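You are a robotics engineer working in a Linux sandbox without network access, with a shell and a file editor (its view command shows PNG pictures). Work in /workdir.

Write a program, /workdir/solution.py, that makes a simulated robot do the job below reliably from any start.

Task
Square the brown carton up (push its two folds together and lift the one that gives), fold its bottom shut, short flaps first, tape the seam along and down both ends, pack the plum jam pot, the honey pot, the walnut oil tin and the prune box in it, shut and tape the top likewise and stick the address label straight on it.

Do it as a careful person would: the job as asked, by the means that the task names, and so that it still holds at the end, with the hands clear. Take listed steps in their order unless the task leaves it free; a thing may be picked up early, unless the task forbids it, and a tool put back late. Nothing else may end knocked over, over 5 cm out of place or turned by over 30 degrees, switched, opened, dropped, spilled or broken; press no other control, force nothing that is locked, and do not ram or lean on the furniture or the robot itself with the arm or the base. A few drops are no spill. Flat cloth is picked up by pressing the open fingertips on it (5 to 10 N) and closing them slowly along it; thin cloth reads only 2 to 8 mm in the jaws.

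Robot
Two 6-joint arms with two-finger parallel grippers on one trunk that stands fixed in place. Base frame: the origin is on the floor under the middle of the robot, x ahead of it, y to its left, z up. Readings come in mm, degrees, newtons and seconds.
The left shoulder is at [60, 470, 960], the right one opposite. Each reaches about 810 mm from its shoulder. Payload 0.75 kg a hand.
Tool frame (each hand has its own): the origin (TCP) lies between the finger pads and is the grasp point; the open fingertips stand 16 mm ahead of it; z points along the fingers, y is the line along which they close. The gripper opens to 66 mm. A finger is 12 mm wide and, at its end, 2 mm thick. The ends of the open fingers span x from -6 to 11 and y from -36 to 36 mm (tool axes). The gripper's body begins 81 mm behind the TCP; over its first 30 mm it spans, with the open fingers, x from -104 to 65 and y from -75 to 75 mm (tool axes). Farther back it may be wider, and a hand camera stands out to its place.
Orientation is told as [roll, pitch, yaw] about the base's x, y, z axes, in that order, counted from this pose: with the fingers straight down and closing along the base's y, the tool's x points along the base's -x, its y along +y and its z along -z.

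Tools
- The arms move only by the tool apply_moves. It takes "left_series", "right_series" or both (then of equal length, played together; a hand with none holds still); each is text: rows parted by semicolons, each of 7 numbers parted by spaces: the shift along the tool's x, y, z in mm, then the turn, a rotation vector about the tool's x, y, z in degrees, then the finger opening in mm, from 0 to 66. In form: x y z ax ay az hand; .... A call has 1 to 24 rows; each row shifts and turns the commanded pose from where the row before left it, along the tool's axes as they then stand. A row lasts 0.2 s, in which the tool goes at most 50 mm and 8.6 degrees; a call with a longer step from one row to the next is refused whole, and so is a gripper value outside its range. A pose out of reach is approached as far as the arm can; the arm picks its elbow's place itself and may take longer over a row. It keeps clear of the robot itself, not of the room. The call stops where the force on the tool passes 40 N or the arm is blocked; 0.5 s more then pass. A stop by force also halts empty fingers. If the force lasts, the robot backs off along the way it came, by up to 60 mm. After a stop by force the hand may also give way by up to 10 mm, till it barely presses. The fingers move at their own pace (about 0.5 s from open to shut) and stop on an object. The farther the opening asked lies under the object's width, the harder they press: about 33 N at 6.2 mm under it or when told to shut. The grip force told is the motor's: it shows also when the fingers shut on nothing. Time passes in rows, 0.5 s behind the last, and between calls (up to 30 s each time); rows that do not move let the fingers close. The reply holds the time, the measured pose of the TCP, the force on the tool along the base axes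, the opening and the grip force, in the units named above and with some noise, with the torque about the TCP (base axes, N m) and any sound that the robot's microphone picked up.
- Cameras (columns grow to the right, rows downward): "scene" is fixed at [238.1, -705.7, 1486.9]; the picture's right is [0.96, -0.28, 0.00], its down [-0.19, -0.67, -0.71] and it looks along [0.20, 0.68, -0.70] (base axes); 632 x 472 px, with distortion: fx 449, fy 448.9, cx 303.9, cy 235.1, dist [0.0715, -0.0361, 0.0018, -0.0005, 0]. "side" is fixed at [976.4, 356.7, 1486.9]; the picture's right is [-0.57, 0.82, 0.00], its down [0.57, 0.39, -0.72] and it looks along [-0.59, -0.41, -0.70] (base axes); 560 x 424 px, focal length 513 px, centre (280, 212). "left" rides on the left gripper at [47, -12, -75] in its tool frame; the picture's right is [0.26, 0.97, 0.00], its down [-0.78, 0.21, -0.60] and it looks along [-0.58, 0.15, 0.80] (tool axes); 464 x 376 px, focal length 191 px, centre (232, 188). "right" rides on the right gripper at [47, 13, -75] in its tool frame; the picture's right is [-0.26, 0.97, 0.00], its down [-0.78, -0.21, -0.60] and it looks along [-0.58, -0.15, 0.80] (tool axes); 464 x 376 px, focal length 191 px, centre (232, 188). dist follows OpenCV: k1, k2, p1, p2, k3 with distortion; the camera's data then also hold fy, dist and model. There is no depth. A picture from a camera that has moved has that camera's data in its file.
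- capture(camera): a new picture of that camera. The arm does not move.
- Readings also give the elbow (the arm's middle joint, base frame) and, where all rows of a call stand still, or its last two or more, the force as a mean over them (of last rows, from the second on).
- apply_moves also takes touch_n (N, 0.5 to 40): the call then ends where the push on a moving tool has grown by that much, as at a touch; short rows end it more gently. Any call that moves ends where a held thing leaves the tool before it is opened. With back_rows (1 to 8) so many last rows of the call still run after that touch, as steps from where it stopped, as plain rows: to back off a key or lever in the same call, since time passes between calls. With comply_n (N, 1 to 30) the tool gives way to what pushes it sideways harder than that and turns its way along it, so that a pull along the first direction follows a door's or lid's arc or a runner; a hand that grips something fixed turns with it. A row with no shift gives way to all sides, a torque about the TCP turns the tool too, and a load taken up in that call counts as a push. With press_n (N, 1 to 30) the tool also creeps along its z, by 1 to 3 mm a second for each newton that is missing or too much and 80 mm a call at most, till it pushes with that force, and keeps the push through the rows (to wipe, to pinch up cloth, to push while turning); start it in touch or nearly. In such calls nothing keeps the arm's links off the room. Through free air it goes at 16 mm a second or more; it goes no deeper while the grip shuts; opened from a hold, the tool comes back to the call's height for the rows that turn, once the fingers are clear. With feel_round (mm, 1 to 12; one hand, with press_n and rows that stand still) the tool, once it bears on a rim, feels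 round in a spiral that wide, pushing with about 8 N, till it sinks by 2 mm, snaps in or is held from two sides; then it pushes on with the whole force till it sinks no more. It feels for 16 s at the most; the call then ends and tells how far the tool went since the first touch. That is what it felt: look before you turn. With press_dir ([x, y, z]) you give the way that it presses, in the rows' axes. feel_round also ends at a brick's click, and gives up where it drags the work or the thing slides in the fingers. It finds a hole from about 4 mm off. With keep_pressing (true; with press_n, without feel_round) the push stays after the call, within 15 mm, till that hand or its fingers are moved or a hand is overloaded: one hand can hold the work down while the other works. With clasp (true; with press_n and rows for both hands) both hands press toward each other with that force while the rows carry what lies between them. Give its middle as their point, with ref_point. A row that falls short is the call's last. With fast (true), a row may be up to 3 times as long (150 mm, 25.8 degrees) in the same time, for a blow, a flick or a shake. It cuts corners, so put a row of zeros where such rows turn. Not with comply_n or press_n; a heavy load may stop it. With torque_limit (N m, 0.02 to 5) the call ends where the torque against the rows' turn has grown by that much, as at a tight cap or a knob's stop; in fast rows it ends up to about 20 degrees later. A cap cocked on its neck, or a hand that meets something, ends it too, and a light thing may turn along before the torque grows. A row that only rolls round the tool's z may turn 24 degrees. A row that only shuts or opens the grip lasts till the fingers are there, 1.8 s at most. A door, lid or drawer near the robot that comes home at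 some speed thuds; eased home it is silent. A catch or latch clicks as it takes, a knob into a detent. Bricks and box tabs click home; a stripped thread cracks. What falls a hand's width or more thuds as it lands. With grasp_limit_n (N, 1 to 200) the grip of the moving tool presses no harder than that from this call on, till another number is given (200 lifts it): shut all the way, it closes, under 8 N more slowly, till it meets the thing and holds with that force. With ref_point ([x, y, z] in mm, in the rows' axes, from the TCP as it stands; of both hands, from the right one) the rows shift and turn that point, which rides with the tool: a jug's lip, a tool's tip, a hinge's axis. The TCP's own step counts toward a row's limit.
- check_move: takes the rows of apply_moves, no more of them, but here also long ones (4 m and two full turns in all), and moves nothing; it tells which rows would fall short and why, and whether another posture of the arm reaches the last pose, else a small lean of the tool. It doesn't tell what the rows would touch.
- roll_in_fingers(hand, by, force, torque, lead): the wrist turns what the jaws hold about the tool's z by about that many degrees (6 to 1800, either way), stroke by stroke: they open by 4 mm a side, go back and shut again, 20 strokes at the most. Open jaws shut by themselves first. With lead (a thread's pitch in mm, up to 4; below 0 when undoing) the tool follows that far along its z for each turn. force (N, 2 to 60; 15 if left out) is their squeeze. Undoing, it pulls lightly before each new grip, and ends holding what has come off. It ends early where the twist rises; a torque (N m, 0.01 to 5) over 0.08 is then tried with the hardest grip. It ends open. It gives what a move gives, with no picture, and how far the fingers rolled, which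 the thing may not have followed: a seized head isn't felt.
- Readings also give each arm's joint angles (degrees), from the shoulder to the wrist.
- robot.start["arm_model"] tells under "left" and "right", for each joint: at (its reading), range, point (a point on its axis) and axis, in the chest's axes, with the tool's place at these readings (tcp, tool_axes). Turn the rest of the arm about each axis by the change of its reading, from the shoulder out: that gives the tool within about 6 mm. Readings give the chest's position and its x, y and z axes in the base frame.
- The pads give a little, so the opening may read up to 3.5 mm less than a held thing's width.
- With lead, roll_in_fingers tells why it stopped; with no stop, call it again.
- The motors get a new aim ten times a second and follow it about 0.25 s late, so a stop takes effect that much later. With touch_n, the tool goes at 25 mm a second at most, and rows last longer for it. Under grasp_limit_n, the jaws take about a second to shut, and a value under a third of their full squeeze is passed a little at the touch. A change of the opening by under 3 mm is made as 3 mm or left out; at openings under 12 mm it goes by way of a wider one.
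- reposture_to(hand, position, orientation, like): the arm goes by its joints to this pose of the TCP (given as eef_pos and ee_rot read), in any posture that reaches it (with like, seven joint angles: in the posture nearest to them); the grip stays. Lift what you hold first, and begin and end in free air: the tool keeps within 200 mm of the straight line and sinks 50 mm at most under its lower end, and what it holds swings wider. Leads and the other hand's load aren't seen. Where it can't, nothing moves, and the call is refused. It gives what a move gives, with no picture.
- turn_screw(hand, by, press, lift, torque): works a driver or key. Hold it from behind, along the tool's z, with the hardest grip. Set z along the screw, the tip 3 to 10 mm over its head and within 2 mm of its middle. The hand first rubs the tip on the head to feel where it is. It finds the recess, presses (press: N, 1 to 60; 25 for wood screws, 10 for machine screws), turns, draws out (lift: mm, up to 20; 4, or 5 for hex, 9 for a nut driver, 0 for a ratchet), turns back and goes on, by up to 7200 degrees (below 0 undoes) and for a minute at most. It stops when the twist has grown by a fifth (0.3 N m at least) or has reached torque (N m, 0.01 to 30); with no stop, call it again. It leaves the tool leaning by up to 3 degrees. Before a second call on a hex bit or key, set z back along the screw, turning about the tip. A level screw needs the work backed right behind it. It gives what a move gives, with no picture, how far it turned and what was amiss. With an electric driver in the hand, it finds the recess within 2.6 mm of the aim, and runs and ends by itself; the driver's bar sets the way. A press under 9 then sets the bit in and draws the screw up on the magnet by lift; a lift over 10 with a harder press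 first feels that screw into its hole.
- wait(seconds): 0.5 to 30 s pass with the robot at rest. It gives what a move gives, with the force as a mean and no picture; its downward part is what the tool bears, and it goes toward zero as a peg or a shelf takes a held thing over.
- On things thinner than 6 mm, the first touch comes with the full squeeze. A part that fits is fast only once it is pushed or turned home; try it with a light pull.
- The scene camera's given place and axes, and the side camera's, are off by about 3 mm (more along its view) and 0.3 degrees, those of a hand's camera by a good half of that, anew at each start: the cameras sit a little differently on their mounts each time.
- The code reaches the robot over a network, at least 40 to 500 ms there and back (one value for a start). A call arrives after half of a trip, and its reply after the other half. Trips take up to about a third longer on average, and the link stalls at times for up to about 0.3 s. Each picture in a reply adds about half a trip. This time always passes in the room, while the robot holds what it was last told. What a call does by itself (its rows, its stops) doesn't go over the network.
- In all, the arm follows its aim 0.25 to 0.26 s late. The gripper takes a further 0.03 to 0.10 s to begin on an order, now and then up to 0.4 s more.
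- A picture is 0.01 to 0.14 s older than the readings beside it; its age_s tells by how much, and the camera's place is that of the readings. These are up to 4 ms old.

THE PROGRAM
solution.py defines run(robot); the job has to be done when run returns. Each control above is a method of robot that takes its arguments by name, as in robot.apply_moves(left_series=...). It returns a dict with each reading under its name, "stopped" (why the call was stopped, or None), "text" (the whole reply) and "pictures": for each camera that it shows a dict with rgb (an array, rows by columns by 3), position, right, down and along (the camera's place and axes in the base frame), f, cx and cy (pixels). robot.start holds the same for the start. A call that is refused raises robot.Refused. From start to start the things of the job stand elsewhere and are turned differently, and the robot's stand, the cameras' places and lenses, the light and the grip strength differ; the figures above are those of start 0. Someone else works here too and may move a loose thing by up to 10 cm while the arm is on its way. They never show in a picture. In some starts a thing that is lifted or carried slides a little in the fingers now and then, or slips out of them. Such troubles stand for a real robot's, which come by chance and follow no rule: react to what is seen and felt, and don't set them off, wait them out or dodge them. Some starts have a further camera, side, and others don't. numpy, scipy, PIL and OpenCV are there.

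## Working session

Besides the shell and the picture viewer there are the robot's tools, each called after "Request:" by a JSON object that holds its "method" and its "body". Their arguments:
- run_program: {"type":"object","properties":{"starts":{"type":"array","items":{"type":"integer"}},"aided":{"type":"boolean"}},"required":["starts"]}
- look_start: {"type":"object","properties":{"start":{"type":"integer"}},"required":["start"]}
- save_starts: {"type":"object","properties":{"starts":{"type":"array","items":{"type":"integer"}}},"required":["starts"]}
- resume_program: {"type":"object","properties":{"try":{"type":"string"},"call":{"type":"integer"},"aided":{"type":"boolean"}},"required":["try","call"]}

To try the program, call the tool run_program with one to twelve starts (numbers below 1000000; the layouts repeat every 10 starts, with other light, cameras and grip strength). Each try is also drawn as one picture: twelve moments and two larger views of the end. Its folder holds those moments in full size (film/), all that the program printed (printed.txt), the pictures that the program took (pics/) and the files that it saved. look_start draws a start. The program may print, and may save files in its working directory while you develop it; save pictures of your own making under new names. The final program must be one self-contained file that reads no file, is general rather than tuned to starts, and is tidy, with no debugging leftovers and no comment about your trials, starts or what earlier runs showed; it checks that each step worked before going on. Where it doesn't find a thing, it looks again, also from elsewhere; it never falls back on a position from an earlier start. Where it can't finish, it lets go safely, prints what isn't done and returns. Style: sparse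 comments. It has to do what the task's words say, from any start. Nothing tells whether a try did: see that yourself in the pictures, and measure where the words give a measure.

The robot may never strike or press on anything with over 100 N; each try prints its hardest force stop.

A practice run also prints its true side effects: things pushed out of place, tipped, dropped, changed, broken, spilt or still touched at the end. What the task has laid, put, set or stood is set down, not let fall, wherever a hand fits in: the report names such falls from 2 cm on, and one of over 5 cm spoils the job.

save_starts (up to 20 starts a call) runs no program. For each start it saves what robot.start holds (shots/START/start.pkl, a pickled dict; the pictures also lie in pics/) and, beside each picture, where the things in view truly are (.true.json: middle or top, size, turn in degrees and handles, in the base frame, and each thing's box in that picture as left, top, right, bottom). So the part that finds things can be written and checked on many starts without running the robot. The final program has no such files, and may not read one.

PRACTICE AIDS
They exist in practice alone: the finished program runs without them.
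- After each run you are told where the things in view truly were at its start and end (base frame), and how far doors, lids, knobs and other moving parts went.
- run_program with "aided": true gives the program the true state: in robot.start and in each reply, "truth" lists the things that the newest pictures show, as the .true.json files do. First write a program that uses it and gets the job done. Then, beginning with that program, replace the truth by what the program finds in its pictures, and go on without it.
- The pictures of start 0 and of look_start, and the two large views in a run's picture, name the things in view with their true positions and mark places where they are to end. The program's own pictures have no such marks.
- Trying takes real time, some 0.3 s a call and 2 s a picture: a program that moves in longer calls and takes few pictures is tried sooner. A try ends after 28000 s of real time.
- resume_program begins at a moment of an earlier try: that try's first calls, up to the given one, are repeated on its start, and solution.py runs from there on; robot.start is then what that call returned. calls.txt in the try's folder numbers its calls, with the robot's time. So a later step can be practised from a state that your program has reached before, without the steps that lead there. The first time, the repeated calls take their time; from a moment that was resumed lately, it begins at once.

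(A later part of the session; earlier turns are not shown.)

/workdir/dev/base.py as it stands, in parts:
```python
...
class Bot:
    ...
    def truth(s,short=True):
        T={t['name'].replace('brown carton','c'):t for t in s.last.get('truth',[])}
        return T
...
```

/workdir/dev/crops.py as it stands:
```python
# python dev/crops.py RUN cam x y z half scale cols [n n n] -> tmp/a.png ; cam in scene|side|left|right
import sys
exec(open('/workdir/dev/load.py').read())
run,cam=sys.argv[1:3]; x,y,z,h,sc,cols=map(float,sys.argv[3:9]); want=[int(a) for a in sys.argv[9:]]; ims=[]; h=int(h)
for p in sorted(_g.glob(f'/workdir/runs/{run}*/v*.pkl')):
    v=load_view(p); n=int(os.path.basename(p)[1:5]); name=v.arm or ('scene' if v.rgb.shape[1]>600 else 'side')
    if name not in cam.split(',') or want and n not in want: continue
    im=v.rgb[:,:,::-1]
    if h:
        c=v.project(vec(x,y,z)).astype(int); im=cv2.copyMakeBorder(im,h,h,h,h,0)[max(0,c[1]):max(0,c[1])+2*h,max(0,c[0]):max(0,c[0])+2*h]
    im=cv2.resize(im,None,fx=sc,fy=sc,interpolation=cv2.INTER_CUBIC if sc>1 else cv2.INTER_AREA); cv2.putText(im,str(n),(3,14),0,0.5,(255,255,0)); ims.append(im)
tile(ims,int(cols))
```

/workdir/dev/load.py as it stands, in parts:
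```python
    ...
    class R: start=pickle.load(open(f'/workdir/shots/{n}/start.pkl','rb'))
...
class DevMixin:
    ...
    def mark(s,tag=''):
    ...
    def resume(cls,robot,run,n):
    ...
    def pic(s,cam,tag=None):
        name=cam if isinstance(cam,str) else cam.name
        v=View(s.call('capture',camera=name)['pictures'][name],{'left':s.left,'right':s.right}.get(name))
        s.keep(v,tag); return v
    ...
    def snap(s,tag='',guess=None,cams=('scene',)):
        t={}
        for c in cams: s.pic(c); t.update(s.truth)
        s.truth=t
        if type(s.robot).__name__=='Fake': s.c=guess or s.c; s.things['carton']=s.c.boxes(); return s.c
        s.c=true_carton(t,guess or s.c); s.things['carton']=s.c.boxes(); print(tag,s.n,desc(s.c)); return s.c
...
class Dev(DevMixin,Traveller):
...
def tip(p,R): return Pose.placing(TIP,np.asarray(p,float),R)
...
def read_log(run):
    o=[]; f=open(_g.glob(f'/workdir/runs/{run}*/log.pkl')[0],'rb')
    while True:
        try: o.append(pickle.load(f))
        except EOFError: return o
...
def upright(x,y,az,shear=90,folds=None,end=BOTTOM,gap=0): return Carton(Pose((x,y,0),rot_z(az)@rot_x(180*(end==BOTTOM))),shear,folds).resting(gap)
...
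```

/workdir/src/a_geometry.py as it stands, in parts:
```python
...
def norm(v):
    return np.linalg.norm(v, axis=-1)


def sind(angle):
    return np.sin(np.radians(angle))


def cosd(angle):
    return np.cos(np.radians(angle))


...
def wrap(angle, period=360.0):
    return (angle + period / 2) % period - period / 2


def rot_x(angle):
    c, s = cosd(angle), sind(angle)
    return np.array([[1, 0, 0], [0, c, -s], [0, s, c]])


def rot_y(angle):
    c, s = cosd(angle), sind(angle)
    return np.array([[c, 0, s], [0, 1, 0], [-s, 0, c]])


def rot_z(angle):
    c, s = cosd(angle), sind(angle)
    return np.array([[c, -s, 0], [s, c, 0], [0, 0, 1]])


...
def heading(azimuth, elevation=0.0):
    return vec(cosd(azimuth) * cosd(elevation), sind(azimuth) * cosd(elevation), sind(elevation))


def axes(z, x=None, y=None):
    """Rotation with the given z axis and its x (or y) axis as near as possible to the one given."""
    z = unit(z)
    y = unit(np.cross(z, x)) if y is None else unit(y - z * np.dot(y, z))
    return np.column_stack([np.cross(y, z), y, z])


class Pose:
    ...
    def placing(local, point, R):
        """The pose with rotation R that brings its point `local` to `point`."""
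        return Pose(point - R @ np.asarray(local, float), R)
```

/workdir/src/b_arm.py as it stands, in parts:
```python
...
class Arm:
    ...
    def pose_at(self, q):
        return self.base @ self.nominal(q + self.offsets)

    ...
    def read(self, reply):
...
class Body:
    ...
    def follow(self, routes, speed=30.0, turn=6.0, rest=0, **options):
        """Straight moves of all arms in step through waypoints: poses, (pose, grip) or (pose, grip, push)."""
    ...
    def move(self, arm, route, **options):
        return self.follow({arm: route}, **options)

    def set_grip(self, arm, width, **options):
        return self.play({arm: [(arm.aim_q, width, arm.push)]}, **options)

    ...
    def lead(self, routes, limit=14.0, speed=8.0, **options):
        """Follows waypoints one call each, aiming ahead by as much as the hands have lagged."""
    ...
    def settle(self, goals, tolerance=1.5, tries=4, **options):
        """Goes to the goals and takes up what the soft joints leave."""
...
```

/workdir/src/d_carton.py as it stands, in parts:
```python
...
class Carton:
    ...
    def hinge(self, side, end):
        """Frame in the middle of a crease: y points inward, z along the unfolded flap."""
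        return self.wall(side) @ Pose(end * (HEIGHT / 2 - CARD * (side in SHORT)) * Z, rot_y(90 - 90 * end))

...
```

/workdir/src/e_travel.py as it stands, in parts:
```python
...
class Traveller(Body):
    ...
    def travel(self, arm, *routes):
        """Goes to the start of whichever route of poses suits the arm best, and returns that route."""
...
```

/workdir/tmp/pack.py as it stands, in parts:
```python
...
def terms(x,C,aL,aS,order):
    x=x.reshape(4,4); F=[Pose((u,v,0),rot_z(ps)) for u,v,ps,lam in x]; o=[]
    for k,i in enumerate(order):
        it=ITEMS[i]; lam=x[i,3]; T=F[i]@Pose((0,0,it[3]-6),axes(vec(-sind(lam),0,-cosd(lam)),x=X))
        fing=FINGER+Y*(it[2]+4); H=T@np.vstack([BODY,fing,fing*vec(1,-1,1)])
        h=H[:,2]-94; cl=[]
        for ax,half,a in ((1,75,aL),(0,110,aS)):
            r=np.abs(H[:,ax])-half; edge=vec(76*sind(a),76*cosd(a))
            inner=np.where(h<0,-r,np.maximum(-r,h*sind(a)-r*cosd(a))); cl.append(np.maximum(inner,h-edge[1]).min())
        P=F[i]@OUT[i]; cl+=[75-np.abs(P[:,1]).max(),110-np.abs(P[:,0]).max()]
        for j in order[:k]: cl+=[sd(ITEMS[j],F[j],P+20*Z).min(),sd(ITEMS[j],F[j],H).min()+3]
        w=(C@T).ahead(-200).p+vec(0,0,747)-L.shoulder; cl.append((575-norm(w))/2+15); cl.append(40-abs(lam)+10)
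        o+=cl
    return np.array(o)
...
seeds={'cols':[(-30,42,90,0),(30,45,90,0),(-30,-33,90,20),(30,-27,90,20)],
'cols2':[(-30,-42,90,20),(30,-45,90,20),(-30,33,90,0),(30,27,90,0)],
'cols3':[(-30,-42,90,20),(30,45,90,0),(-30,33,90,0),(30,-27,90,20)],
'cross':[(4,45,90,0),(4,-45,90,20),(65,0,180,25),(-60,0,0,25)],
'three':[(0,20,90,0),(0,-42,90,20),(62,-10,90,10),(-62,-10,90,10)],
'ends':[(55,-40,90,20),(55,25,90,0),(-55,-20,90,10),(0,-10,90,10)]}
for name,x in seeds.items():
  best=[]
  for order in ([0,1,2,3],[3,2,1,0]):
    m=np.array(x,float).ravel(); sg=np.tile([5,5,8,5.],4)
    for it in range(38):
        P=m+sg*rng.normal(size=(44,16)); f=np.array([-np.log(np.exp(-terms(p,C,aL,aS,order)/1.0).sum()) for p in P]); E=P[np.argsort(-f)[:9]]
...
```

```bash
cd /workdir; python - <<'E'
import json
t=json.load(open('shots/3/pics/000_scene.true.json'))
print([k for k in t])
for x in t['things']:
    if 'carton' in x['name'] and len(x['name'])>13: continue
    print(x)
E
tail -n +2 runs/041*/solution.py; for r in 045 046 047 048; do echo "== $r"; tail -n +2 runs/${r}_*/solution.py; done
```

```text
['time_s', 'things']
{'name': 'brown carton', 'centre': [473.0, 35.0, 742.0], 'size': [220.0, 101.0, 4.0], 'yaw': -90.0, 'tilt': 0, 'foot_top_z': [740.0, 743.0]}
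{'name': 'plum jam pot', 'centre': [407.0, 255.0, 771.0], 'size': [52.0, 52.0, 62.0], 'yaw': -152.0, 'tilt': 0, 'foot_top_z': [740.0, 802.0], 'box': [163, 172, 185, 206]}
{'name': 'honey pot', 'centre': [384.0, 364.0, 771.0], 'size': [52.0, 52.0, 62.0], 'yaw': 133.0, 'tilt': 0, 'foot_top_z': [740.0, 802.0]}
{'name': 'walnut oil tin', 'centre': [505.0, 248.0, 770.0], 'size': [40.0, 70.0, 60.0], 'yaw': 145.0, 'tilt': 0, 'foot_top_z': [740.0, 800.0], 'box': [198, 157, 221, 193]}
{'name': 'prune box', 'centre': [498.0, 345.0, 760.0], 'size': [45.0, 85.0, 40.0], 'yaw': 54.0, 'tilt': 0, 'foot_top_z': [740.0, 780.0], 'box': [170, 146, 209, 169]}
{'name': 'address label', 'centre': [410.0, -340.0, 815.0], 'size': [76.0, 114.0, 0.0], 'yaw': -90.0, 'tilt': 0, 'foot_top_z': [814.0, 816.0], 'box': [283, 343, 368, 421]}
{'name': 'red tape gun', 'centre': [677.0, 211.0, 769.0], 'size': [307.0, 125.0, 58.0], 'yaw': -90.0, 'tilt': 0, 'foot_top_z': [740.0, 798.0], 'handles': [[660.0, 305.0, 769.0]], 'box': [238, 123, 311, 209]}
def run(robot):
    b=Dev.resume(robot,'037_start3',271); L=b.left; R=b.right; c=b.c; real=type(robot).__name__!='Fake'
    G=Pose((626.5,71,769),np.column_stack([Y,X,-Z])); P=G@Pose((182,33.5,2),rot_y(-36)@rot_z(180)); P=P.turned(-23*Y,P.p)
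    del b.things['gun']; L.grip=50
    az=c.pose.yaw; U=c.pose.R[:,0]; top=c.pose.p+52.3*Z; T=Pose(top,rot_z(az))
    H=Pose((182,33.5,-2),rot_y(-47)@rot_z(180))
    def gun(tag,cams=('side',)):
        b.snap(tag,cams=cams)
        if real:
            g=true_gun(b.truth,L.pose@H.inv); h=g.inv@L.pose; print('   H',h.p,to_rotvec(h.R@rot_z(180)),'roller',T.inv@g.p,'rigid',T.inv@(L.pose@H.inv.p),'f',L.force@T.R); return h
        return H
    b.travel(L,[P.ahead(-60)+20*Z,P.ahead(-45),P]); b.move(L,[P.ahead(-45),P],speed=12); b.settle({L:P}); b.set_grip(L,0)
    L.load=H.inv@GUNPTS
    b.move(L,[(P+20*Z,0,4.5*Z),P+120*Z,P+230*Z+vec(-40,30,0)],speed=12,rest=1)
    def GP(u,z,be,fu=0,fz=0): return gunpose(top+u*U+z*Z,az,be)@H,0,4.5*Z+fu*U+fz*Z
    b.travel(L,[GP(*x)[0] for x in ((-150,-50,95),(-124,0,90),(-110,22,85),(0,12,80),(110,12,60),(124,-40,25))]); H=gun('start'); L.push_at=H.inv.p; b.H=H
    b.settle({L:GP(-140,-55,95)[0]}); gun('start'); b.mark('start')
    b.lead({L:[GP(-124,-55,95),GP(-118,-55,95,1)]}); gun('wall')
    b.lead({L:[GP(-118,-45,95,1,2),GP(-118,-35,95,1,3)]}); gun('wall2')
    b.lead({L:[GP(-116,-20,95,2,3),GP(-116,-5,95,2,3)]}); gun('wall3'); b.mark('wall')
    b.lead({L:[GP(-116,10,92,2,3),GP(-113,20,90,2,3),GP(-103,22,90,2,1)]}); gun('over'); b.mark('over')
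    b.lead({L:[GP(-92,12,88,3,-4),GP(-80,10,88,3,-8)]}); gun('top'); b.mark('top')
== 045
def run(robot):
    b=Dev.resume(robot,'041_start3',292); L=b.left; R=b.right; c=b.c; real=type(robot).__name__!='Fake'
    az=c.pose.yaw; U=c.pose.R[:,0]; top=c.pose.p+52.3*Z; T=Pose(top,rot_z(az))
    def gun(tag,cams=('side',)):
        b.snap(tag,cams=cams)
        if real:
            g=true_gun(b.truth,L.pose@b.H.inv); h=g.inv@L.pose; print('   H',h.p,to_rotvec(h.R@rot_z(180)),'roller',T.inv@g.p,'rigid',T.inv@(L.pose@b.H.inv.p),'fz',L.force[2],'R',T.inv@(R.pose@TIP)); return h
        return b.H
    def GP(u,z,be,fu=0,fz=0): return gunpose(top+u*U+z*Z,az,be)@b.H,0,4.5*Z+fu*U+fz*Z
    for k in range(3): b.call('wait',seconds=7); h=gun('wait')
    b.H=Pose(h.p,rot_y(to_rotvec(h.R@rot_z(180))[1])@rot_z(180)); L.push_at=b.H.inv.p
    b.settle({L:GP(-140,-60,95)[0]}); gun('start'); b.mark('start')
    b.lead({L:[GP(-124,-60,95),GP(-116,-60,95,2),GP(-116,-60,95,3)]}); gun('wall')
    b.lead({L:[GP(-116,-40,95,3,3),GP(-116,-20,95,2,3),GP(-116,-5,95,2,3)]}); gun('wall3'); b.mark('wall')
    b.lead({L:[GP(-116,10,92,2,3),GP(-113,20,90,2,3),GP(-103,22,90,2,1),GP(-92,12,88,3,-4),GP(-80,10,88,3,-8)]}); gun('top'); b.mark('top')
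    b.press({R:-5*Z},rest=1); b.press({R:0*Z},rest=1); gun('R0')
    for k in range(3): b.move(R,R.aim+12*Z,speed=6,rest=1); gun('up')
== 046
def run(robot):
    b=Dev.resume(robot,'045_start3',320); L=b.left; R=b.right; c=b.c; real=type(robot).__name__!='Fake'
    az=c.pose.yaw; U=c.pose.R[:,0]; top=c.pose.p+52.3*Z; T=Pose(top,rot_z(az))
    def gun(tag,cams=('side',)):
        b.snap(tag,cams=cams)
        if real:
            g=true_gun(b.truth,L.pose@b.H.inv); h=g.inv@L.pose; print('   H',h.p,to_rotvec(h.R@rot_z(180)),'roller',T.inv@g.p,'rigid',T.inv@(L.pose@b.H.inv.p),'fz',L.force[2],'R',T.inv@(R.pose@TIP)); return h
        return b.H
    def GP(u,z,be,fu=0,fz=0): return gunpose(top+u*U+z*Z,az,be)@b.H,0,4.5*Z+fu*U+fz*Z
    b.press({R:0*Z}); b.move(R,[R.aim+25*Z,R.aim.ahead(-50)+vec(50,-60,20)]); gun('Rfree')
    b.lead({L:[GP(u,10,85,2,-8) for u in (-50,-25,0)]}); gun('mid')
    b.lead({L:[GP(u,10,be,2,-7) for u,be in ((30,80),(60,72),(85,65))]}); c=gun('end') and b.c; b.mark('end')
    RM=axes(heading(az+25,-42),x=-Z); hold=lambda z:tip(c.pose@vec(-55,0,-50.5-z),RM)
    b.move(R,[hold(50)]); b.lead({R:[hold(20),(hold(5),66,-4*Z)]}); b.press({R:-13*Z},rest=1); gun('held',('side','right')); b.mark('held')
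== 047
def run(robot):
    b=Dev.resume(robot,'046_start3',339); L=b.left; R=b.right; c=b.c; real=type(robot).__name__!='Fake'
    az=c.pose.yaw; U=c.pose.R[:,0]; top=c.pose.p+52.3*Z; T=Pose(top,rot_z(az))
    def gun(tag,cams=('side','right')):
        b.snap(tag,cams=cams)
        if real:
            g=true_gun(b.truth,L.pose@b.H.inv); h=g.inv@L.pose; print('   H',h.p,to_rotvec(h.R@rot_z(180)),'roller',T.inv@g.p,'rigid',T.inv@(L.pose@b.H.inv.p),'f',L.force@T.R); return h
        return b.H
    def GP(u,z,be,fu=0,fz=0): return gunpose(top+u*U+z*Z,az,be)@b.H,0,4.5*Z+fu*U+fz*Z
    L.lag*=0
    b.lead({L:[GP(85,12,68,2,-3),GP(100,12,60,2,-3)]}); gun('a')
    b.lead({L:[GP(112,13,50,2,-2),GP(122,9,40,2,-1)]}); gun('b'); b.mark('edge')
    b.lead({L:[GP(124,-3,32,0,-2),GP(121,-18,30,-2,-2)]}); gun('c')
    b.lead({L:[GP(119,-38,30,-2,-2),GP(119,-56,30,-3,-2)]}); gun('d'); b.mark('down')
    for be in (42,54,64,72): b.lead({L:GP(120,-56,be,-3,0)}); gun(be)
    b.lead({L:[GP(140,-56,60),GP(165,-40,60)]}); gun('off'); b.mark('off')
== 048
def run(robot):
    b=Dev.resume(robot,'047_start3',374); L=b.left; R=b.right; c=b.c; real=type(robot).__name__!='Fake'
    az=c.pose.yaw; U=c.pose.R[:,0]; top=c.pose.p+52.3*Z; T=Pose(top,rot_z(az))
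    G=Pose((626.5,71,769),np.column_stack([Y,X,-Z])); H=b.H
    def gun(tag,cams=('side',)):
        b.snap(tag,cams=cams)
        if real:
            g=true_gun(b.truth,L.pose@b.H.inv); h=g.inv@L.pose; print('   H',h.p,to_rotvec(h.R@rot_z(180)),'roller',g.p,to_rotvec(g.R@G.R.T)); return h
        return b.H
    b.pic(L); b.move(L,L.aim+90*Z); gun('up',('side','left'))
    P=(G@H-15*X); P=P.turned(-12*Y,P.p)
    b.press({R:0*Z}); b.move(R,[R.aim+25*Z,R.aim.ahead(-50)+vec(50,-60,20)])
    b.travel(L,[P+120*Z,P]); gun('over'); b.lead({L:[P+60*Z,P+30*Z,P+14*Z,P+6*Z]}); gun('low'); b.move(L,(P+L.lag,0,0*Z),rest=1); gun('down')
    b.set_grip(L,45); gun('open'); L.load=np.zeros((0,3)); b.move(L,[L.aim.ahead(-30),L.aim.ahead(-60)+30*Z],speed=12); gun('free'); L.grip=66
    b.things['gun']=[(Pose((665,211,769)),vec(63,154,29))]
    b.travel(L,look_pose(L,top+200*U+vec(-70,70,60),top+110*U-30*Z,down=-Z)); b.pic(L); b.mark('taped')
```

```bash
cd /workdir; cat > solution.py <<'E'
exec(open('/workdir/dev/load.py').read())
def run(robot):
    b=Dev.resume(robot,'056_start3',413); L=b.left; R=b.right; c=b.c; real=type(robot).__name__!='Fake'
    def W(p,az,r,t,ps=0,out=0,f=10):
        C=Pose(p,rot_z(az)@rot_x(180-r)); o={}
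        for a,sg in ((L,1),(R,-1)):
            o[a]=tip(C@vec(sg*(113.5+22*sind(abs(t))+out),0,18),rot_z(ps)@C.R@axes(vec(-sg*cosd(t),0,sind(t)),y=-Z)),40,-sg*f*C.R[:,0]
        return o
    def J(ws,lag=None): return {a:[(w[a][0]+(lag[a] if lag else 0),*w[a][1:]) for w in ws] for a in (L,R)}
    p,az=c.pose.p,c.pose.yaw; mid=vec(420,-20,928); goal=vec(410,35,792.3); AZ=58
    turn=lambda s:W(mid,90,180*s,36*max(0,1-3*s)-36*max(0,3*s-2))
    rest=[W(p+25*Z,az+10,0,36,6)]+[turn(s) for s in np.linspace(0,1,13)]; lag={a:a.lag for a in (L,R)}
    b.follow(J(rest+[W(goal+30*Z,AZ,180,-36,6)],lag),speed=14); b.lead(J([W(goal+z*Z,AZ,180,-36,6) for z in (15,6,0)]))
    b.follow(J([W(goal,AZ,180,-36,6,0,0),W(goal+15*Z,AZ,180,-36,6,30,0),W(goal+110*Z,AZ,180,-36,6,45,0)]),speed=10,rest=1)
    c=b.snap('free',upright(410,35,AZ,end=TOP)); b.mark('upright')
    def hand(c,side,y,z,tilt,lean,roll):
        Rm=rot_y(lean)@rot_x(tilt)@axes(-Z,x=roll*X); local=TIP+Y*np.sign(Rm[1,1])*33
        return c.hinge(side,TOP)@Pose.placing(local,vec(0,y,z),Rm)
    def bend(S,cfg,to):
        nonlocal c
        def arc(a,k,ro,r=50,load=1):
            T=(5.8 if S[a] in SHORT else 9)*(min(-k,12)+0.33*max(0,-k-12))*load
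            return hand(c,S[a],r*sind(k)+3*cosd(k),r*cosd(k)-3*sind(k),*cfg[a],ro),66,-c.hinge(S[a],TOP).R@vec(0,cosd(k),-sind(k))*T/r
        ro={}
        for a in S:
            a.grip=66; rs={r:[hand(c,S[a],33,110,*cfg[a],r),hand(c,S[a],33,50,*cfg[a],r)]+[arc(a,k,r)[0] for k in (0,-35,to)] for r in (1,-1)}
            got=b.travel(a,*rs.values()); ro[a]=[r for r in rs if rs[r] is got][0]
        print(ro.values())
        b.follow({a:hand(c,S[a],30,50,*cfg[a],ro[a]) for a in S},speed=15); b.settle({a:hand(c,S[a],25,50,*cfg[a],ro[a]) for a in S})
        b.follow({a:[arc(a,k,ro[a]) for k in np.linspace(0,to,6)] for a in S},speed=6,rest=1); b.snap('out',cams=('scene',))
        b.follow({a:[arc(a,to+25,ro[a],load=0),hand(c,S[a],-15,110,*cfg[a],ro[a])] for a in S},speed=12,rest=1); c=b.snap('rel',c.but(folds={(s,TOP):-38 for s in S.values()}))
    bend({L:'left',R:'right'},{L:(12,0),R:(12,0)},-70); b.mark('short')
    b.travel(R,tip(vec(400,-200,1030),axes(heading(60,-60),x=-Z)))
    bend({L:'back',R:'front'},{L:(18,0),R:(8,28)},-70); b.mark('long')
E
python dev/dry.py 3 -v
```

```text
MARK upright 422
dict_values([1, 1])
MARK short 435Traceback (most recent call last):
  File "/workdir/dev/dry.py", line 31, in <module>
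    runpy.run_path('/workdir/solution.py')['run'](Fake(int(sys.argv[1]) if len(sys.argv)>1 else 3))
    ~~~~~~~~~~~~~~~~~~~~~~~~~~~~~~~~~~~~~~~~~~~~~^^^^^^^^^^^^^^^^^^^^^^^^^^^^^^^^^^^^^^^^^^^^^^^^^^
  File "/workdir/solution.py", line 34, in run
    bend({L:'back',R:'front'},{L:(18,0),R:(8,28)},-70); b.mark('long')
    ~~~~^^^^^^^^^^^^^^^^^^^^^^^^^^^^^^^^^^^^^^^^^^^^^^
  File "/workdir/solution.py", line 27, in bend
    got=b.travel(a,*rs.values()); ro[a]=[r for r in rs if rs[r] is got][0]
  File "/workdir/src/e_travel.py", line 79, in travel
    raise Failure(f'the {arm.name} arm finds no way to {np.round(poses[0].p)}')
<run_path>.Failure: the right arm finds no way to [ 481.   -0. 1036.]
```

```bash
cd /workdir; sed -i 's/R:(8,28)/R:(8,-28)/' solution.py; python dev/dry.py 3 -v
```

```text
MARK upright 422
dict_values([1, 1])
MARK short 435
dict_values([-1, -1])
MARK long 446
dry ok
```

Request:
{"method": "resume_program", "body": {"try": "056_start3", "call": 413, "aided": true}}

```text
start 3: the program ran to its end; ended at 622 s after 38 calls; force stops 0; side effects: none; picture: runs/057_start3/film.png
truly, at the start (base frame, mm): brown carton middle [473.0, 35.0, 742.0], turned -90.0 degrees; plum jam pot middle [407.0, 255.0, 771.0], turned -152.0 degrees; brown carton inside top [428.0, 35.0, 818.0], turned -90.0 degrees; honey pot middle [384.0, 364.0, 771.0], turned 133.0 degrees; walnut oil tin middle [505.0, 248.0, 770.0], turned 145.0 degrees; prune box middle [498.0, 345.0, 760.0], turned 54.0 degrees; address label middle [410.0, -340.0, 815.0], turned -90.0 degrees; brown carton back bottom flap middle [384.0, -115.0, 751.0], turned to 0.0 degrees (shut 90.0, open 0.0); brown carton left bottom flap middle [388.0, 70.0, 748.0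], turned to 0.0 degrees (shut 90.0, open 0.0); brown carton right bottom flap middle [388.0, -150.0, 744.0], turned to -0.0 degrees (shut 90.0, open 0.0); brown carton front bottom flap middle [384.0, 35.0, 742.0], turned to 0.0 degrees (shut 90.0, open 0.0); brown carton left wall middle [473.0, 70.0, 748.0], turned to 2.0 degrees (shut 90.0, open 0.0); brown carton back wall middle [473.0, -115.0, 751.0], turned to 178.0 degrees (shut 90.0, open 0.0); brown carton right wall middle [473.0, -150.0, 744.0], turned to 2.0 degrees (shut 90.0, open 0.0); brown carton left top flap middle [558.0, 70.0, 748.0], turned to 0.0 degrees (shut 90.0, open 0.0); red tape gun middle [677.0, 211.0, 769.0], turned -90.0 degrees
truly, at the end (base frame, mm): brown carton middle [497.0, -38.0, 792.0], turned -122.0 degrees; plum jam pot middle [407.0, 256.0, 771.0], turned -153.0 degrees; honey pot middle [384.0, 364.0, 771.0], turned 133.0 degrees; walnut oil tin middle [502.0, 276.0, 770.0], turned 138.0 degrees; prune box middle [499.0, 349.0, 760.0], turned 58.0 degrees; address label middle [410.0, -340.0, 815.0], turned -90.0 degrees; brown carton front top flap middle [497.0, -38.0, 881.0], turned to -0.9 degrees (shut 90.0, open 0.0); brown carton back top flap middle [344.0, 49.0, 874.0], turned to -34.6 degrees (shut 90.0, open 0.0); brown carton left top flap middle [499.0, 114.0, 871.0], turned to -34.5 degrees (shut 90.0, open 0.0); brown carton right top flap middle [362.0, -112.0, 872.0], turned to -29.7 degrees (shut 90.0, open 0.0); brown carton back wall middle [363.0, 38.0, 792.0], turned to 92.6 degrees (shut 90.0, open 0.0); brown carton left wall middle [489.0, 95.0, 792.0], turned to 87.4 degrees (shut 90.0, open 0.0); brown carton right wall middle [371.0,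 -95.0, 792.0], turned to 87.4 degrees (shut 90.0, open 0.0); brown carton front bottom flap middle [464.0, -17.0, 742.0], turned to 90.3 degrees (shut 90.0, open 0.0); brown carton left bottom flap middle [470.0, 62.0, 746.0], turned to 90.0 degrees (shut 90.0, open 0.0); brown carton right bottom flap middle [390.0, -62.0, 746.0], turned to 90.0 degrees (shut 90.0, open 0.0)
truly, parts that move: brown carton back bottom flap turns from 90 (shut) to 0 (open) degrees: 0 at the start, 0 to 90.3 on the way, 90.1 at the end; brown carton left bottom flap turns from 90 (shut) to 0 (open) degrees: 0 at the start, 0 to 93.1 on the way, 90 at the end; brown carton right bottom flap turns from 90 (shut) to 0 (open) degrees: -0 at the start, -0 to 90.7 on the way, 90 at the end; brown carton front bottom flap turns from 90 (shut) to 0 (open) degrees: 0 at the start, 0 to 90.4 on the way, 90.3 at the end; brown carton left wall turns from 90 (shut) to 0 (open) degrees: 2 at the start, 2 to 87.4 on the way, 87.4 at the end; brown carton back wall turns from 90 (shut) to 0 (open) degrees: 178 at the start, 92.6 to 178 on the way, 92.6 at the end; brown carton right wall turns from 90 (shut) to 0 (open) degrees: 2 at the start, 2 to 87.4 on the way, 87.4 at the end; brown carton left top flap turns from 90 (shut) to 0 (open) degrees: 0 at the start, -71.4 to 0.4 on the way, -34.5 at the end
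free 421 p[405.9  32.7 792.4] az57.5 up[0.0, -0.0, 1.0] sh87 lb=90 rb=90
MARK upright 422
dict_values([1, 1])
out 434 p[401.1  26.3 792.4] az57.5 up[0.0, -0.0, 1.0] sh87 lt=-71 lb=90 rt=-63 rb=90
rel 436 p[401.2  25.2 792.4] az57.6 up[0.0, -0.0, 1.0] sh87 lt=-35 lb=90 rt=-30 rb=90
MARK short 437
dict_values([-1, -1])
out 448 p[401.3  28.1 792.3] az58.7 up[-0.0, 0.0, 1.0] sh87 ft=-13 fb=90 bt=-71 bb=90 lt=-35 lb=90 rt=-30 rb=90
rel 450 p[429.9  -0.  792.4] az58.2 up[-0.0, -0.0, 1.0] sh87 fb=90 bt=-35 lt=-34 lb=90 rt=-30 rb=90
MARK long 451
```

```bash
cd /workdir; python dev/crops.py 057 scene 410 30 860 130 2.2 2 448 450; python - <<'E'
exec(open('/workdir/dev/load.py').read())
b=Dev.resume(None,'057_start3',437); c=b.c
for n,t,st,arms in read_log('057'):
    if n>440:
        o=[]
        for a,(q,aq,f,tq,w),s in zip(b.arms,arms,('back','front')):
            H=c.hinge(s,TOP); P=H.inv@a.pose_at(q); A=H.inv@a.pose_at(aq)
            o+=[P@vec(2.5,0,16),P.p-A.p,f@H.R]
        print(n,*o)
E
```

```text
441 [ 4.8  2.2 93.8] [ 4.7  0.7 -6. ] [-1.1 -1.9  4.1] [  0.6   0.2 101.2] [-1.3 -0.2 -4.7] [-15.9   3.6  -2.3]
442 [ 5.6 -2.2 35.1] [ 5.5 -0.8 -4.6] [0.5 1.3 4.8] [-0.4 -1.4 40.5] [-2.3  1.2 -5.4] [1.3 0.1 4.9]
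443 [ 5.1 -7.  30.2] [ 5.1 -0.4 -9.5] [ 5.5 11.5 -2.2] [-1.1 -6.  37.9] [-3.   1.6 -8. ] [-13.7   4.8  -0.4]
444 [ 5.6 -7.  40.7] [ 8.9 -0.8 -5.7] [ 3.2  6.2 -5.8] [ 2.8 -7.5 46.5] [-1.2  1.3 -5. ] [-15.6   5.2  -1. ]
445 [ 1.6 -7.4 40.2] [ 8.7 -1.7 -5.6] [ 8.  12.3 -1.3] [ 3.1 -8.9 46.2] [-0.3  0.  -4.8] [ 9.9 -1.5  0.7]
446 [ 0.5 -7.5 39.9] [ 8.6 -2.4 -5.5] [ 1.9  2.5 -3.4] [ 0.  -7.3 43.1] [-2.5  0.7 -7.7] [19.4 -5.7 -2.5]
447 [  3.9 -75.5   5.4] [ 3.8  1.8 -4.3] [-0.3  6.3  9. ] [ 12.8 -35.2  18.8] [10.8 42.8  2.8] [-0.9 10.2 13.1]
449 [  8.1 -46.8  95.3] [ 7.9 -0.4 -4.5] [ 0.7  2.1 -7.5] [  0.1 -49.3 100.6] [-1.8 -1.6 -5.2] [ 3.2 -1.3 -5.8]
451 [  8.4 -46.3  96.7] [ 8.2  0.  -3.1] [ 0.8  1.5 -6.7] [  0.2 -49.2 101.2] [-1.8 -1.6 -4.7] [ 4.3 -1.6 -5.9]
```

View /workdir/tmp/a.png

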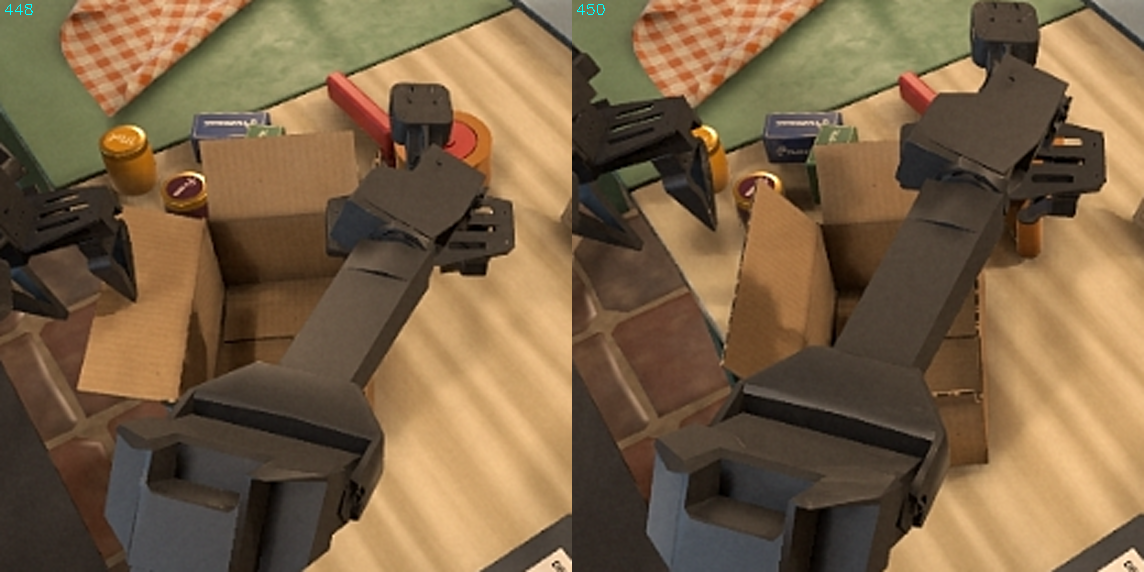

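```bash
cd /workdir; cat > solution.py <<'E'
exec(open('/workdir/dev/load.py').read())
def run(robot):
    b=Dev.resume(robot,'057_start3',437); L=b.left; R=b.right; c=b.c; real=type(robot).__name__!='Fake'
    def hand(c,side,y,z,tilt,lean,roll):
        Rm=rot_y(lean)@rot_x(tilt)@axes(-Z,x=roll*X); local=TIP+Y*np.sign(Rm[1,1])*33
        return c.hinge(side,TOP)@Pose.placing(local,vec(0,y,z),Rm)
    def bend(S,cfg,to):
        nonlocal c
        def arc(a,k,ro,r=55,load=1):
            T=(5.8 if S[a] in SHORT else 9)*(min(-k,12)+0.33*max(0,-k-12))*load
            return hand(c,S[a],r*sind(k)+3*cosd(k),r*cosd(k)-3*sind(k),*cfg[a],ro),66,-c.hinge(S[a],TOP).R@vec(0,cosd(k),-sind(k))*T/r
        ro={}
        for a in S:
            a.grip=66; rs={r:[hand(c,S[a],33,110,*cfg[a],r),hand(c,S[a],33,50,*cfg[a],r)]+[arc(a,k,r)[0] for k in (0,-35,to)] for r in (1,-1)}
            got=b.travel(a,*rs.values()); ro[a]=[r for r in rs if rs[r] is got][0]
        b.follow({a:hand(c,S[a],30,60,*cfg[a],ro[a]) for a in S},speed=15); b.lead({a:[hand(c,S[a],y,55,*cfg[a],ro[a]) for y in (25,12)] for a in S})
        b.lead({a:[arc(a,k,ro[a]) for k in np.linspace(0,to,7)] for a in S},limit=25); b.snap('out',cams=('scene',))
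        b.follow({a:[arc(a,to+25,ro[a],load=0),hand(c,S[a],-15,110,*cfg[a],ro[a])] for a in S},speed=12,rest=1); c=b.snap('rel',c.but(folds={(s,TOP):-38 for s in S.values()}))
    b.travel(R,tip(vec(400,-200,1030),axes(heading(60,-60),x=-Z)))
    bend({L:'back',R:'front'},{L:(18,0),R:(8,-28)},-75); b.mark('long')
    b.travel(R,tip(vec(420,-200,1020),axes(heading(80,-55),x=-Z)))
    floor=Pose((*c.pose.p[:2],747),rot_z(c.pose.yaw))
    b.pic('side'); T=dict(b.truth)
    goods={'prune box':((499,349),58,45,40,(-61,0,0,15)),'walnut oil tin':((502,276),138,40,60,(68,-1,180,20)),'plum jam pot':((407,256),0,52,62,(8,-42,78,25)),'honey pot':((384,364),0,52,62,(8,42,89,-12))}
    b.things.pop('goods')
    half={n:vec(26 if 'pot' in n else {45:42.5,40:35}[g[2]],g[2]/2,g[3]/2) for n,g in goods.items()}
    for n,(p,yaw,w,h,_) in goods.items(): b.things[n]=[(Pose((*p,740+h/2),rot_z(yaw+90)),half[n])]
    for n,(p,yaw,w,h,(u,v,ps,lam)) in goods.items():
        G=Pose((0,0,h-6),axes(vec(-sind(lam),0,-cosd(lam)),x=X)); P=floor@Pose((u,v,0),rot_z(ps))@G
        turns=[yaw+90,yaw-90] if 'pot' not in n else [c.pose.yaw+ps+d for d in (0,30,-30)]
        picks=[Pose((*p,740),rot_z(t))@G for t in turns]
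        del b.things[n]; L.grip=min(66,w+22)
        r=b.travel(L,*[[K+70*Z,K,K+190*Z,P+175*Z,P] for K in picks]); K=r[1]
        b.lead({L:[K+45*Z,K+30*Z,K+12*Z,K]}); b.st(L,'at'); b.set_grip(L,0); b.st(L,'grip')
        b.move(L,[K+30*Z,K+190*Z,P+175*Z],speed=25,rest=1); b.st(L,'over'); b.pic(L)
        b.lead({L:[P+120*Z,P+85*Z,P+72*Z]},speed=15); b.st(L,'in'); b.lead({L:[P+45*Z,P+20*Z,P+6*Z,P-1*Z]},speed=10); print('   down',floor.inv@L.pose.p,floor.inv@P.p)
        b.set_grip(L,w+9); b.move(L,[L.aim+30*Z,L.aim+150*Z],speed=15,rest=1); L.grip=66
        cc=b.snap(n,cams=('left','side'))
        if real:
            f=Pose((*cc.pose.p[:2],747),rot_z(cc.pose.yaw)); print('   ',[(k[:5],(f.inv@vec(*t['centre'])).round().tolist(),round(wrap(t['yaw']-cc.pose.yaw)),t['tilt']) for k,t in b.truth.items() if k in goods and norm((f.inv@vec(*t['centre']))[:2])<120])
        floor=Pose((*cc.pose.p[:2],747),rot_z(cc.pose.yaw)); b.mark(n)
E
python dev/dry.py 3 -v | tail -30
```

```text
MARK long 455
  at l [499. 349. 774.] e [0. 0. 0.] de [0. 0. 0.] f [0 0 0] w 66 q [ 14  31 105   6  32 -27]
  grip l [499. 349. 774.] e [0. 0. 0.] de [0. 0. 0.] f [0 0 0] w 0 q [ 14  31 105   6  32 -27]
  over l [368.4 -26.3 956. ] e [0. 0. 0.] de [0. 0. 0.] f [0 0 0] w 0 q [ 54  53  26  11  98 -68]
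  in l [368.4 -26.3 853. ] e [0. 0. 0.] de [0. 0. 0.] f [0 0 0] w 0 q [ 54  52  47  11  78 -73]
   down [-61.  -0.  33.] [-61.   0.  34.]
MARK prune box 479
  at l [502. 276. 794.] e [0. 0. 0.] de [0. 0. 0.] f [0 0 0] w 62 q [ 33  38  88 -28  55  94]
  grip l [502. 276. 794.] e [0. 0. 0.] de [0. 0. 0.] f [0 0 0] w 0 q [ 33  38  88 -28  55  94]
  over l [438.5  82.  976. ] e [0. 0. 0.] de [0. 0. 0.] f [0 0 0] w 0 q [ 53  54  21 -23 113 103]
  in l [438.5  82.  873. ] e [0. 0. 0.] de [0. 0. 0.] f [0 0 0] w 0 q [ 53  51  47 -22  92 111]
   down [68. -1. 53.] [68. -1. 54.]
MARK walnut oil tin 500
  at l [407. 256. 796.] e [0. 0. 0.] de [0. 0. 0.] f [0 0 0] w 66 q [ 23  23 119  40  32 -89]
  grip l [407. 256. 796.] e [0. 0. 0.] de [0. 0. 0.] f [0 0 0] w 0 q [ 23  23 119  40  32 -89]
  over l [440.9   9.4 978. ] e [0. 0. 0.] de [0. 0. 0.] f [0 0 0] w 0 q [52 35 57 -6 65  7]
  in l [440.9   9.4 875. ] e [0. 0. 0.] de [0. 0. 0.] f [0 0 0] w 0 q [52 39 69 -7 49  8]
   down [  8. -42.  55.] [  8. -42.  56.]
MARK plum jam pot 521
  at l [384. 364. 796.] e [0. 0. 0.] de [0. 0. 0.] f [0 0 0] w 66 q [ 18  25 111   0  58  11]
  grip l [384. 364. 796.] e [0. 0. 0.] de [0. 0. 0.] f [0 0 0] w 0 q [ 18  25 111   0  58  11]
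  over l [370.   54.5 978. ] e [0. 0. 0.] de [0. 0. 0.] f [0 0 0] w 0 q [ 52  53  22   1 119  19]
  in l [370.   54.5 875. ] e [0. 0. 0.] de [0. 0. 0.] f [0 0 0] w 0 q [52 49 48  0 97 18]
   down [ 8. 42. 55.] [ 8. 42. 56.]
MARK honey pot 542
dry okcall 487 gap 152 palm [277. 313.] margin [ 6. 65.] q4 [113, 61]
```

Request:
{"method": "resume_program", "body": {"try": "057_start3", "call": 437, "aided": true}}

```text
start 3: the program crashed; ended at 657 s after 42 calls; force stops 0; side effects: none; picture: runs/058_start3/film.png
truly, at the start (base frame, mm): brown carton middle [473.0, 35.0, 742.0], turned -90.0 degrees; plum jam pot middle [407.0, 255.0, 771.0], turned -152.0 degrees; brown carton inside top [428.0, 35.0, 818.0], turned -90.0 degrees; honey pot middle [384.0, 364.0, 771.0], turned 133.0 degrees; walnut oil tin middle [505.0, 248.0, 770.0], turned 145.0 degrees; prune box middle [498.0, 345.0, 760.0], turned 54.0 degrees; address label middle [410.0, -340.0, 815.0], turned -90.0 degrees; brown carton back bottom flap middle [384.0, -115.0, 751.0], turned to 0.0 degrees (shut 90.0, open 0.0); brown carton left bottom flap middle [388.0, 70.0, 748.0], turned to 0.0 degrees (shut 90.0, open 0.0); brown carton right bottom flap middle [388.0, -150.0, 744.0], turned to -0.0 degrees (shut 90.0, open 0.0); brown carton front bottom flap middle [384.0, 35.0, 742.0], turned to 0.0 degrees (shut 90.0, open 0.0); brown carton left wall middle [473.0, 70.0, 748.0], turned to 2.0 degrees (shut 90.0, open 0.0); brown carton back wall middle [473.0, -115.0, 751.0], turned to 178.0 degrees (shut 90.0, open 0.0); brown carton right wall middle [473.0, -150.0, 744.0], turned to 2.0 degrees (shut 90.0, open 0.0); brown carton left top flap middle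 [558.0, 70.0, 748.0], turned to 0.0 degrees (shut 90.0, open 0.0); red tape gun middle [677.0, 211.0, 769.0], turned -90.0 degrees
truly, at the end (base frame, mm): brown carton middle [466.0, -20.0, 792.0], turned -122.0 degrees; plum jam pot middle [407.0, 256.0, 771.0], turned -153.0 degrees; brown carton inside top [401.0, 20.0, 748.0], turned -122.0 degrees; honey pot middle [384.0, 364.0, 771.0], turned 133.0 degrees; walnut oil tin middle [499.0, 269.0, 770.0], turned 141.0 degrees; prune box middle [364.0, -38.0, 767.0], turned -30.0 degrees; address label middle [410.0, -340.0, 815.0], turned -90.0 degrees; brown carton right top flap middle [331.0, -94.0, 872.0], turned to -29.7 degrees (shut 90.0, open 0.0); brown carton back top flap middle [313.0, 68.0, 874.0], turned to -36.7 degrees (shut 90.0, open 0.0); brown carton front top flap middle [486.0, -33.0, 873.0], turned to -38.0 degrees (shut 90.0, open 0.0); brown carton right wall middle [340.0, -77.0, 792.0], turned to 87.4 degrees (shut 90.0, open 0.0); brown carton back wall middle [333.0, 56.0, 792.0], turned to 92.6 degrees (shut 90.0, open 0.0); brown carton right bottom flap middle [359.0, -44.0, 746.0], turned to 89.9 degrees (shut 90.0, open 0.0); brown carton back bottom flap middle [365.0, 35.0, 742.0], turned to 90.1 degrees (shut 90.0, open 0.0); brown carton front bottom flap middle [434.0, 0.0, 742.0], turned to 90.2 degrees (shut 90.0, open 0.0); brown carton left top flap middle [469.0, 132.0, 871.0], turned to -34.5 degrees (shut 90.0, open 0.0)
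truly, parts that move: brown carton back bottom flap turns from 90 (shut) to 0 (open) degrees: 0 at the start, 0 to 90.3 on the way, 90.1 at the end; brown carton left bottom flap turns from 90 (shut) to 0 (open) degrees: 0 at the start, 0 to 93.1 on the way, 89.9 at the end; brown carton right bottom flap turns from 90 (shut) to 0 (open) degrees: -0 at the start, -0 to 90.6 on the way, 89.9 at the end; brown carton front bottom flap turns from 90 (shut) to 0 (open) degrees: 0 at the start, 0 to 90.4 on the way, 90.2 at the end; brown carton left wall turns from 90 (shut) to 0 (open) degrees: 2 at the start, 2 to 87.4 on the way, 87.4 at the end; brown carton back wall turns from 90 (shut) to 0 (open) degrees: 178 at the start, 92.6 to 178 on the way, 92.6 at the end; brown carton right wall turns from 90 (shut) to 0 (open) degrees: 2 at the start, 2 to 87.4 on the way, 87.4 at the end; brown carton left top flap turns from 90 (shut) to 0 (open) degrees: 0 at the start, -71.4 to 0.4 on the way, -34.5 at the end
out 452 p[400.1  25.  792.3] az57.0 up[0.0, -0.0, 1.0] sh87 ft=-78 fb=90 bt=-76 bb=90 lt=-35 lb=90 rt=-30 rb=90
rel 454 p[398.6  20.9 792.4] az57.9 up[0.0, -0.0, 1.0] sh87 ft=-38 fb=90 bt=-37 bb=90 lt=-35 lb=90 rt=-30 rb=90
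MARK long 455
  at l [499.7 347.9 774.8] e [ -3.6 -11.3  -7.7] de [-0.5  0.8 -0.7] f [ 0.7 -0.4  4.9] w 66.0 q [ 14  32 104   8  34 -28]
  grip l [499.5 348.1 774.1] e [ -3.8 -11.2  -8.4] de [-0.6  0.9 -0.9] f [-6.3  1.1  5.2] w 44.5 q [ 14  32 104   8  34 -29]
  over l [360.9 -37.4 946.4] e [-5.2 -6.6 -9.6] de [ 0.2  0.8 -1. ] f [ 4.7 -7.8  1.6] w 44.5 q [ 55  58  18  12 101 -66]
  in l [367.9 -32.2 856.7] e [-3.7 -8.9  2.6] de [-0.9  0.3 -0.7] f [ 14.7 -19.    3.2] w 44.5 q [ 54  53  45  12  79 -73]
   down [-62.9  -4.1  41.9] [-61.   0.  34.]
prune box 478 p[399.3  17.9 792.4] az58.0 up[-0.0, 0.0, 1.0] sh87 ft=-38 fb=90 bt=-37 bb=90 lt=-34 lb=90 rt=-30 rb=90
    [('prune', [-66.0, 0.0, 20.0], -88, 0)]
MARK prune box 479
Traceback (most recent call last):
  File "solution.py", line 33, in run
    r=b.travel(L,*[[K+70*Z,K,K+190*Z,P+175*Z,P] for K in picks]); K=r[1]
  File "/workdir/src/e_travel.py", line 79, in travel
    raise Failure(f'the {arm.name} arm finds no way to {np.round(poses[0].p)}')
<run_path>.Failure: the left arm finds no way to [502. 276. 864.]
```

```bash
cd /workdir; python - <<'E'
import json,glob
for n in range(20):
    T={}
    for f in glob.glob(f'shots/{n}/pics/000_*.true.json'):
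        for t in json.load(open(f))['things']: T[t['name']]=t
    g=lambda k:(lambda t:'(%d,%d,%d)'%(t['centre'][0],t['centre'][1],t['yaw']))(T[k]) if k in T else '--'
    print(n,*[k[:5]+g(k) for k in ('brown carton','plum jam pot','honey pot','walnut oil tin','prune box','red tape gun','address label')],'side' if glob.glob(f'shots/{n}/pics/000_side.png') else '', [t['size'] for k,t in T.items() if 'pot' in k or 'tin' in k or 'box' in k and 'goal' not in k][:0])
E
```

```text
0 brown(469,26,-91) plum (469,216,-115) honey(355,342,12) walnu(372,255,-86) prune(448,350,174) red t(702,214,-85) addre(397,-390,-80) side []
1 brown(473,35,-90) plum (363,393,-31) honey(386,303,-84) walnu(534,261,-46) prune(548,369,-64) red t-- addre(410,-340,-90) side []
2 brown(473,35,-90) plum (564,254,180) honey(377,349,-55) walnu(460,241,-15) prune(555,368,44) red t-- addre(410,-340,-90) side []
3 brown(473,35,-90) plum (407,255,-152) honey(384,364,133) walnu(505,248,145) prune(498,345,54) red t(677,211,-90) addre(410,-340,-90) side []
4 brown(473,35,-90) plum (413,262,138) honey(371,371,111) walnu(539,235,-114) prune(555,368,-115) red t(677,211,-90) addre(410,-340,-90) side []
5 brown(432,32,-95) plum (418,238,26) honey(361,328,-90) walnu(554,285,-103) prune(463,385,128) red t-- addre(432,-349,-84) side []
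6 brown(437,58,-84) plum (438,317,-175) honey(326,291,-158) walnu(502,234,-131) prune(528,382,49) red t-- addre(413,-366,-73) side []
7 brown(475,-4,-83) plum (358,233,-127) honey(412,340,138) walnu(478,235,-14) prune(559,338,-125) red t-- addre(496,-357,-87) side []
8 brown(411,33,-90) plum (374,249,139) honey(379,347,-51) walnu(469,249,35) prune(576,292,17) red t-- addre(518,-339,-107) side []
9 brown(444,6,-82) plum (325,234,32) honey(423,269,-94) walnu(532,248,94) prune(423,367,-140) red t-- addre(530,-350,-100) side []
10 brown(469,26,-91) plum (469,216,-115) honey(355,342,12) walnu(372,255,-86) prune(448,350,174) red t(702,214,-85) addre(397,-390,-80) side []
11 brown(473,35,-90) plum (363,393,-31) honey(386,303,-84) walnu(534,261,-46) prune(548,369,-64) red t-- addre(410,-340,-90) side []
12 brown(473,35,-90) plum (564,254,180) honey(377,349,-55) walnu(460,241,-15) prune(555,368,44) red t(677,211,-90) addre(410,-340,-90) side []
13 brown(473,35,-90) plum (407,255,-152) honey(384,364,133) walnu(505,248,145) prune(498,345,54) red t(677,211,-90) addre(410,-340,-90) side []
14 brown-- plum (413,262,138) honey(371,371,111) walnu(539,235,-114) prune(555,368,-115) red t-- addre(410,-340,-90) side []
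15 brown(432,32,-95) plum (418,238,26) honey(361,328,-90) walnu(554,285,-103) prune(463,385,128) red t-- addre(432,-349,-84) side []
16 brown(437,58,-84) plum (438,317,-175) honey(326,291,-158) walnu(502,234,-131) prune(528,382,49) red t-- addre(413,-366,-73) side []
17 brown(475,-4,-83) plum (358,233,-127) honey(412,340,138) walnu(478,235,-14) prune(559,338,-125) red t-- addre(496,-357,-87) side []
18 brown(411,33,-90) plum (374,249,139) honey(379,347,-51) walnu(469,249,35) prune(576,292,17) red t-- addre(518,-339,-107) side []
19 brown(444,6,-82) plum (325,234,32) honey(423,269,-94) walnu(532,248,94) prune(423,367,-140) red t-- addre(530,-350,-100) side []
```

```bash
cd /workdir; python - <<'E'
s=open('tmp/pack.py').read()
s=s.replace("cl+=[75-np.abs(P[:,1]).max(),110-np.abs(P[:,0]).max()]","cl+=[79-np.abs(P[:,1]).max(),114-np.abs(P[:,0]).max()]").replace("cl.append(np.maximum(inner,h-edge[1]).min())","cl.append(np.maximum(inner,h-edge[1]).min()+4)")
s=s.replace("cl.append((575-norm(w))/2+15); cl.append(40-abs(lam)+10)","cl.append((575-norm(w))/2+12); cl.append(24-abs(lam)+10)")
s=s.replace("for order in ([0,1,2,3],[3,2,1,0]):","for order in ([0,1,2,3],):").replace("range(38)","range(60)")
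a=s.index("seeds={"); b=s.index("for name,x in")
s=s[:a]+"""seeds={'cross':[(4,-45,90,20),(4,45,90,0),(65,0,180,20),(-60,0,0,20)],'crossm':[(-4,-45,90,20),(-4,45,90,0),(-65,0,0,20),(60,0,180,20)],
'ends':[(54,-36,110,20),(49,39,90,0),(-55,-8,90,12),(-2,-23,90,12)],'endsm':[(-54,-36,70,20),(-49,39,90,0),(55,-8,90,12),(2,-23,90,12)],
'cols':[(-45,-41,89,20),(42,45,96,-16),(-37,30,87,-6),(18,-28,89,18)],'three':[(0,-43,94,15),(0,43,88,-9),(58,-20,99,20),(-52,12,89,0)]}
"""+s[b:]
s=s.replace("for name,x in seeds.items():","for name,x in list(seeds.items())[int(sys.argv[6])::2]:")
open('tmp/pack2.py','w').write(s)
E
(python tmp/pack2.py 37 33 392 18 54 0 > tmp/p1.txt &); python tmp/pack2.py 37 33 392 18 54 1 > tmp/p2.txt; sleep 3; cat tmp/p1.txt tmp/p2.txt
```

```text
['37', '33'] cross 8.9 [('pot', 5, -44, 83, 19), ('pot', 13, 44, 95, -13), ('tin', 70, -5, -180, 13), ('box', -61, 4, -2, 14)]
['37', '33'] ends 5.6 [('pot', 76, -25, 151, 27), ('pot', 48, 45, 88, -13), ('tin', -60, 10, 84, 8), ('box', 2, -21, 73, 18)]
['37', '33'] cols 7.1 [('pot', -49, -42, 82, 20), ('pot', 29, 46, 83, -16), ('tin', -46, 31, 90, -6), ('box', 33, -29, 90, 14)]
['37', '33'] crossm 9.1 [('pot', -9, -44, 84, 18), ('pot', -8, 44, 87, -13), ('tin', -70, 0, 0, 14), ('box', 62, 0, -180, 15)]
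['37', '33'] endsm 4.1 [('pot', -64, -41, 58, 29), ('pot', -55, 46, 97, -14), ('tin', 61, 8, 96, 8), ('box', -2, -14, 107, 16)]
['37', '33'] three 7.0 [('pot', 10, -46, 84, 16), ('pot', 24, 46, 90, -13), ('tin', 62, -12, 126, 20), ('box', -45, 5, 88, 3)]
```

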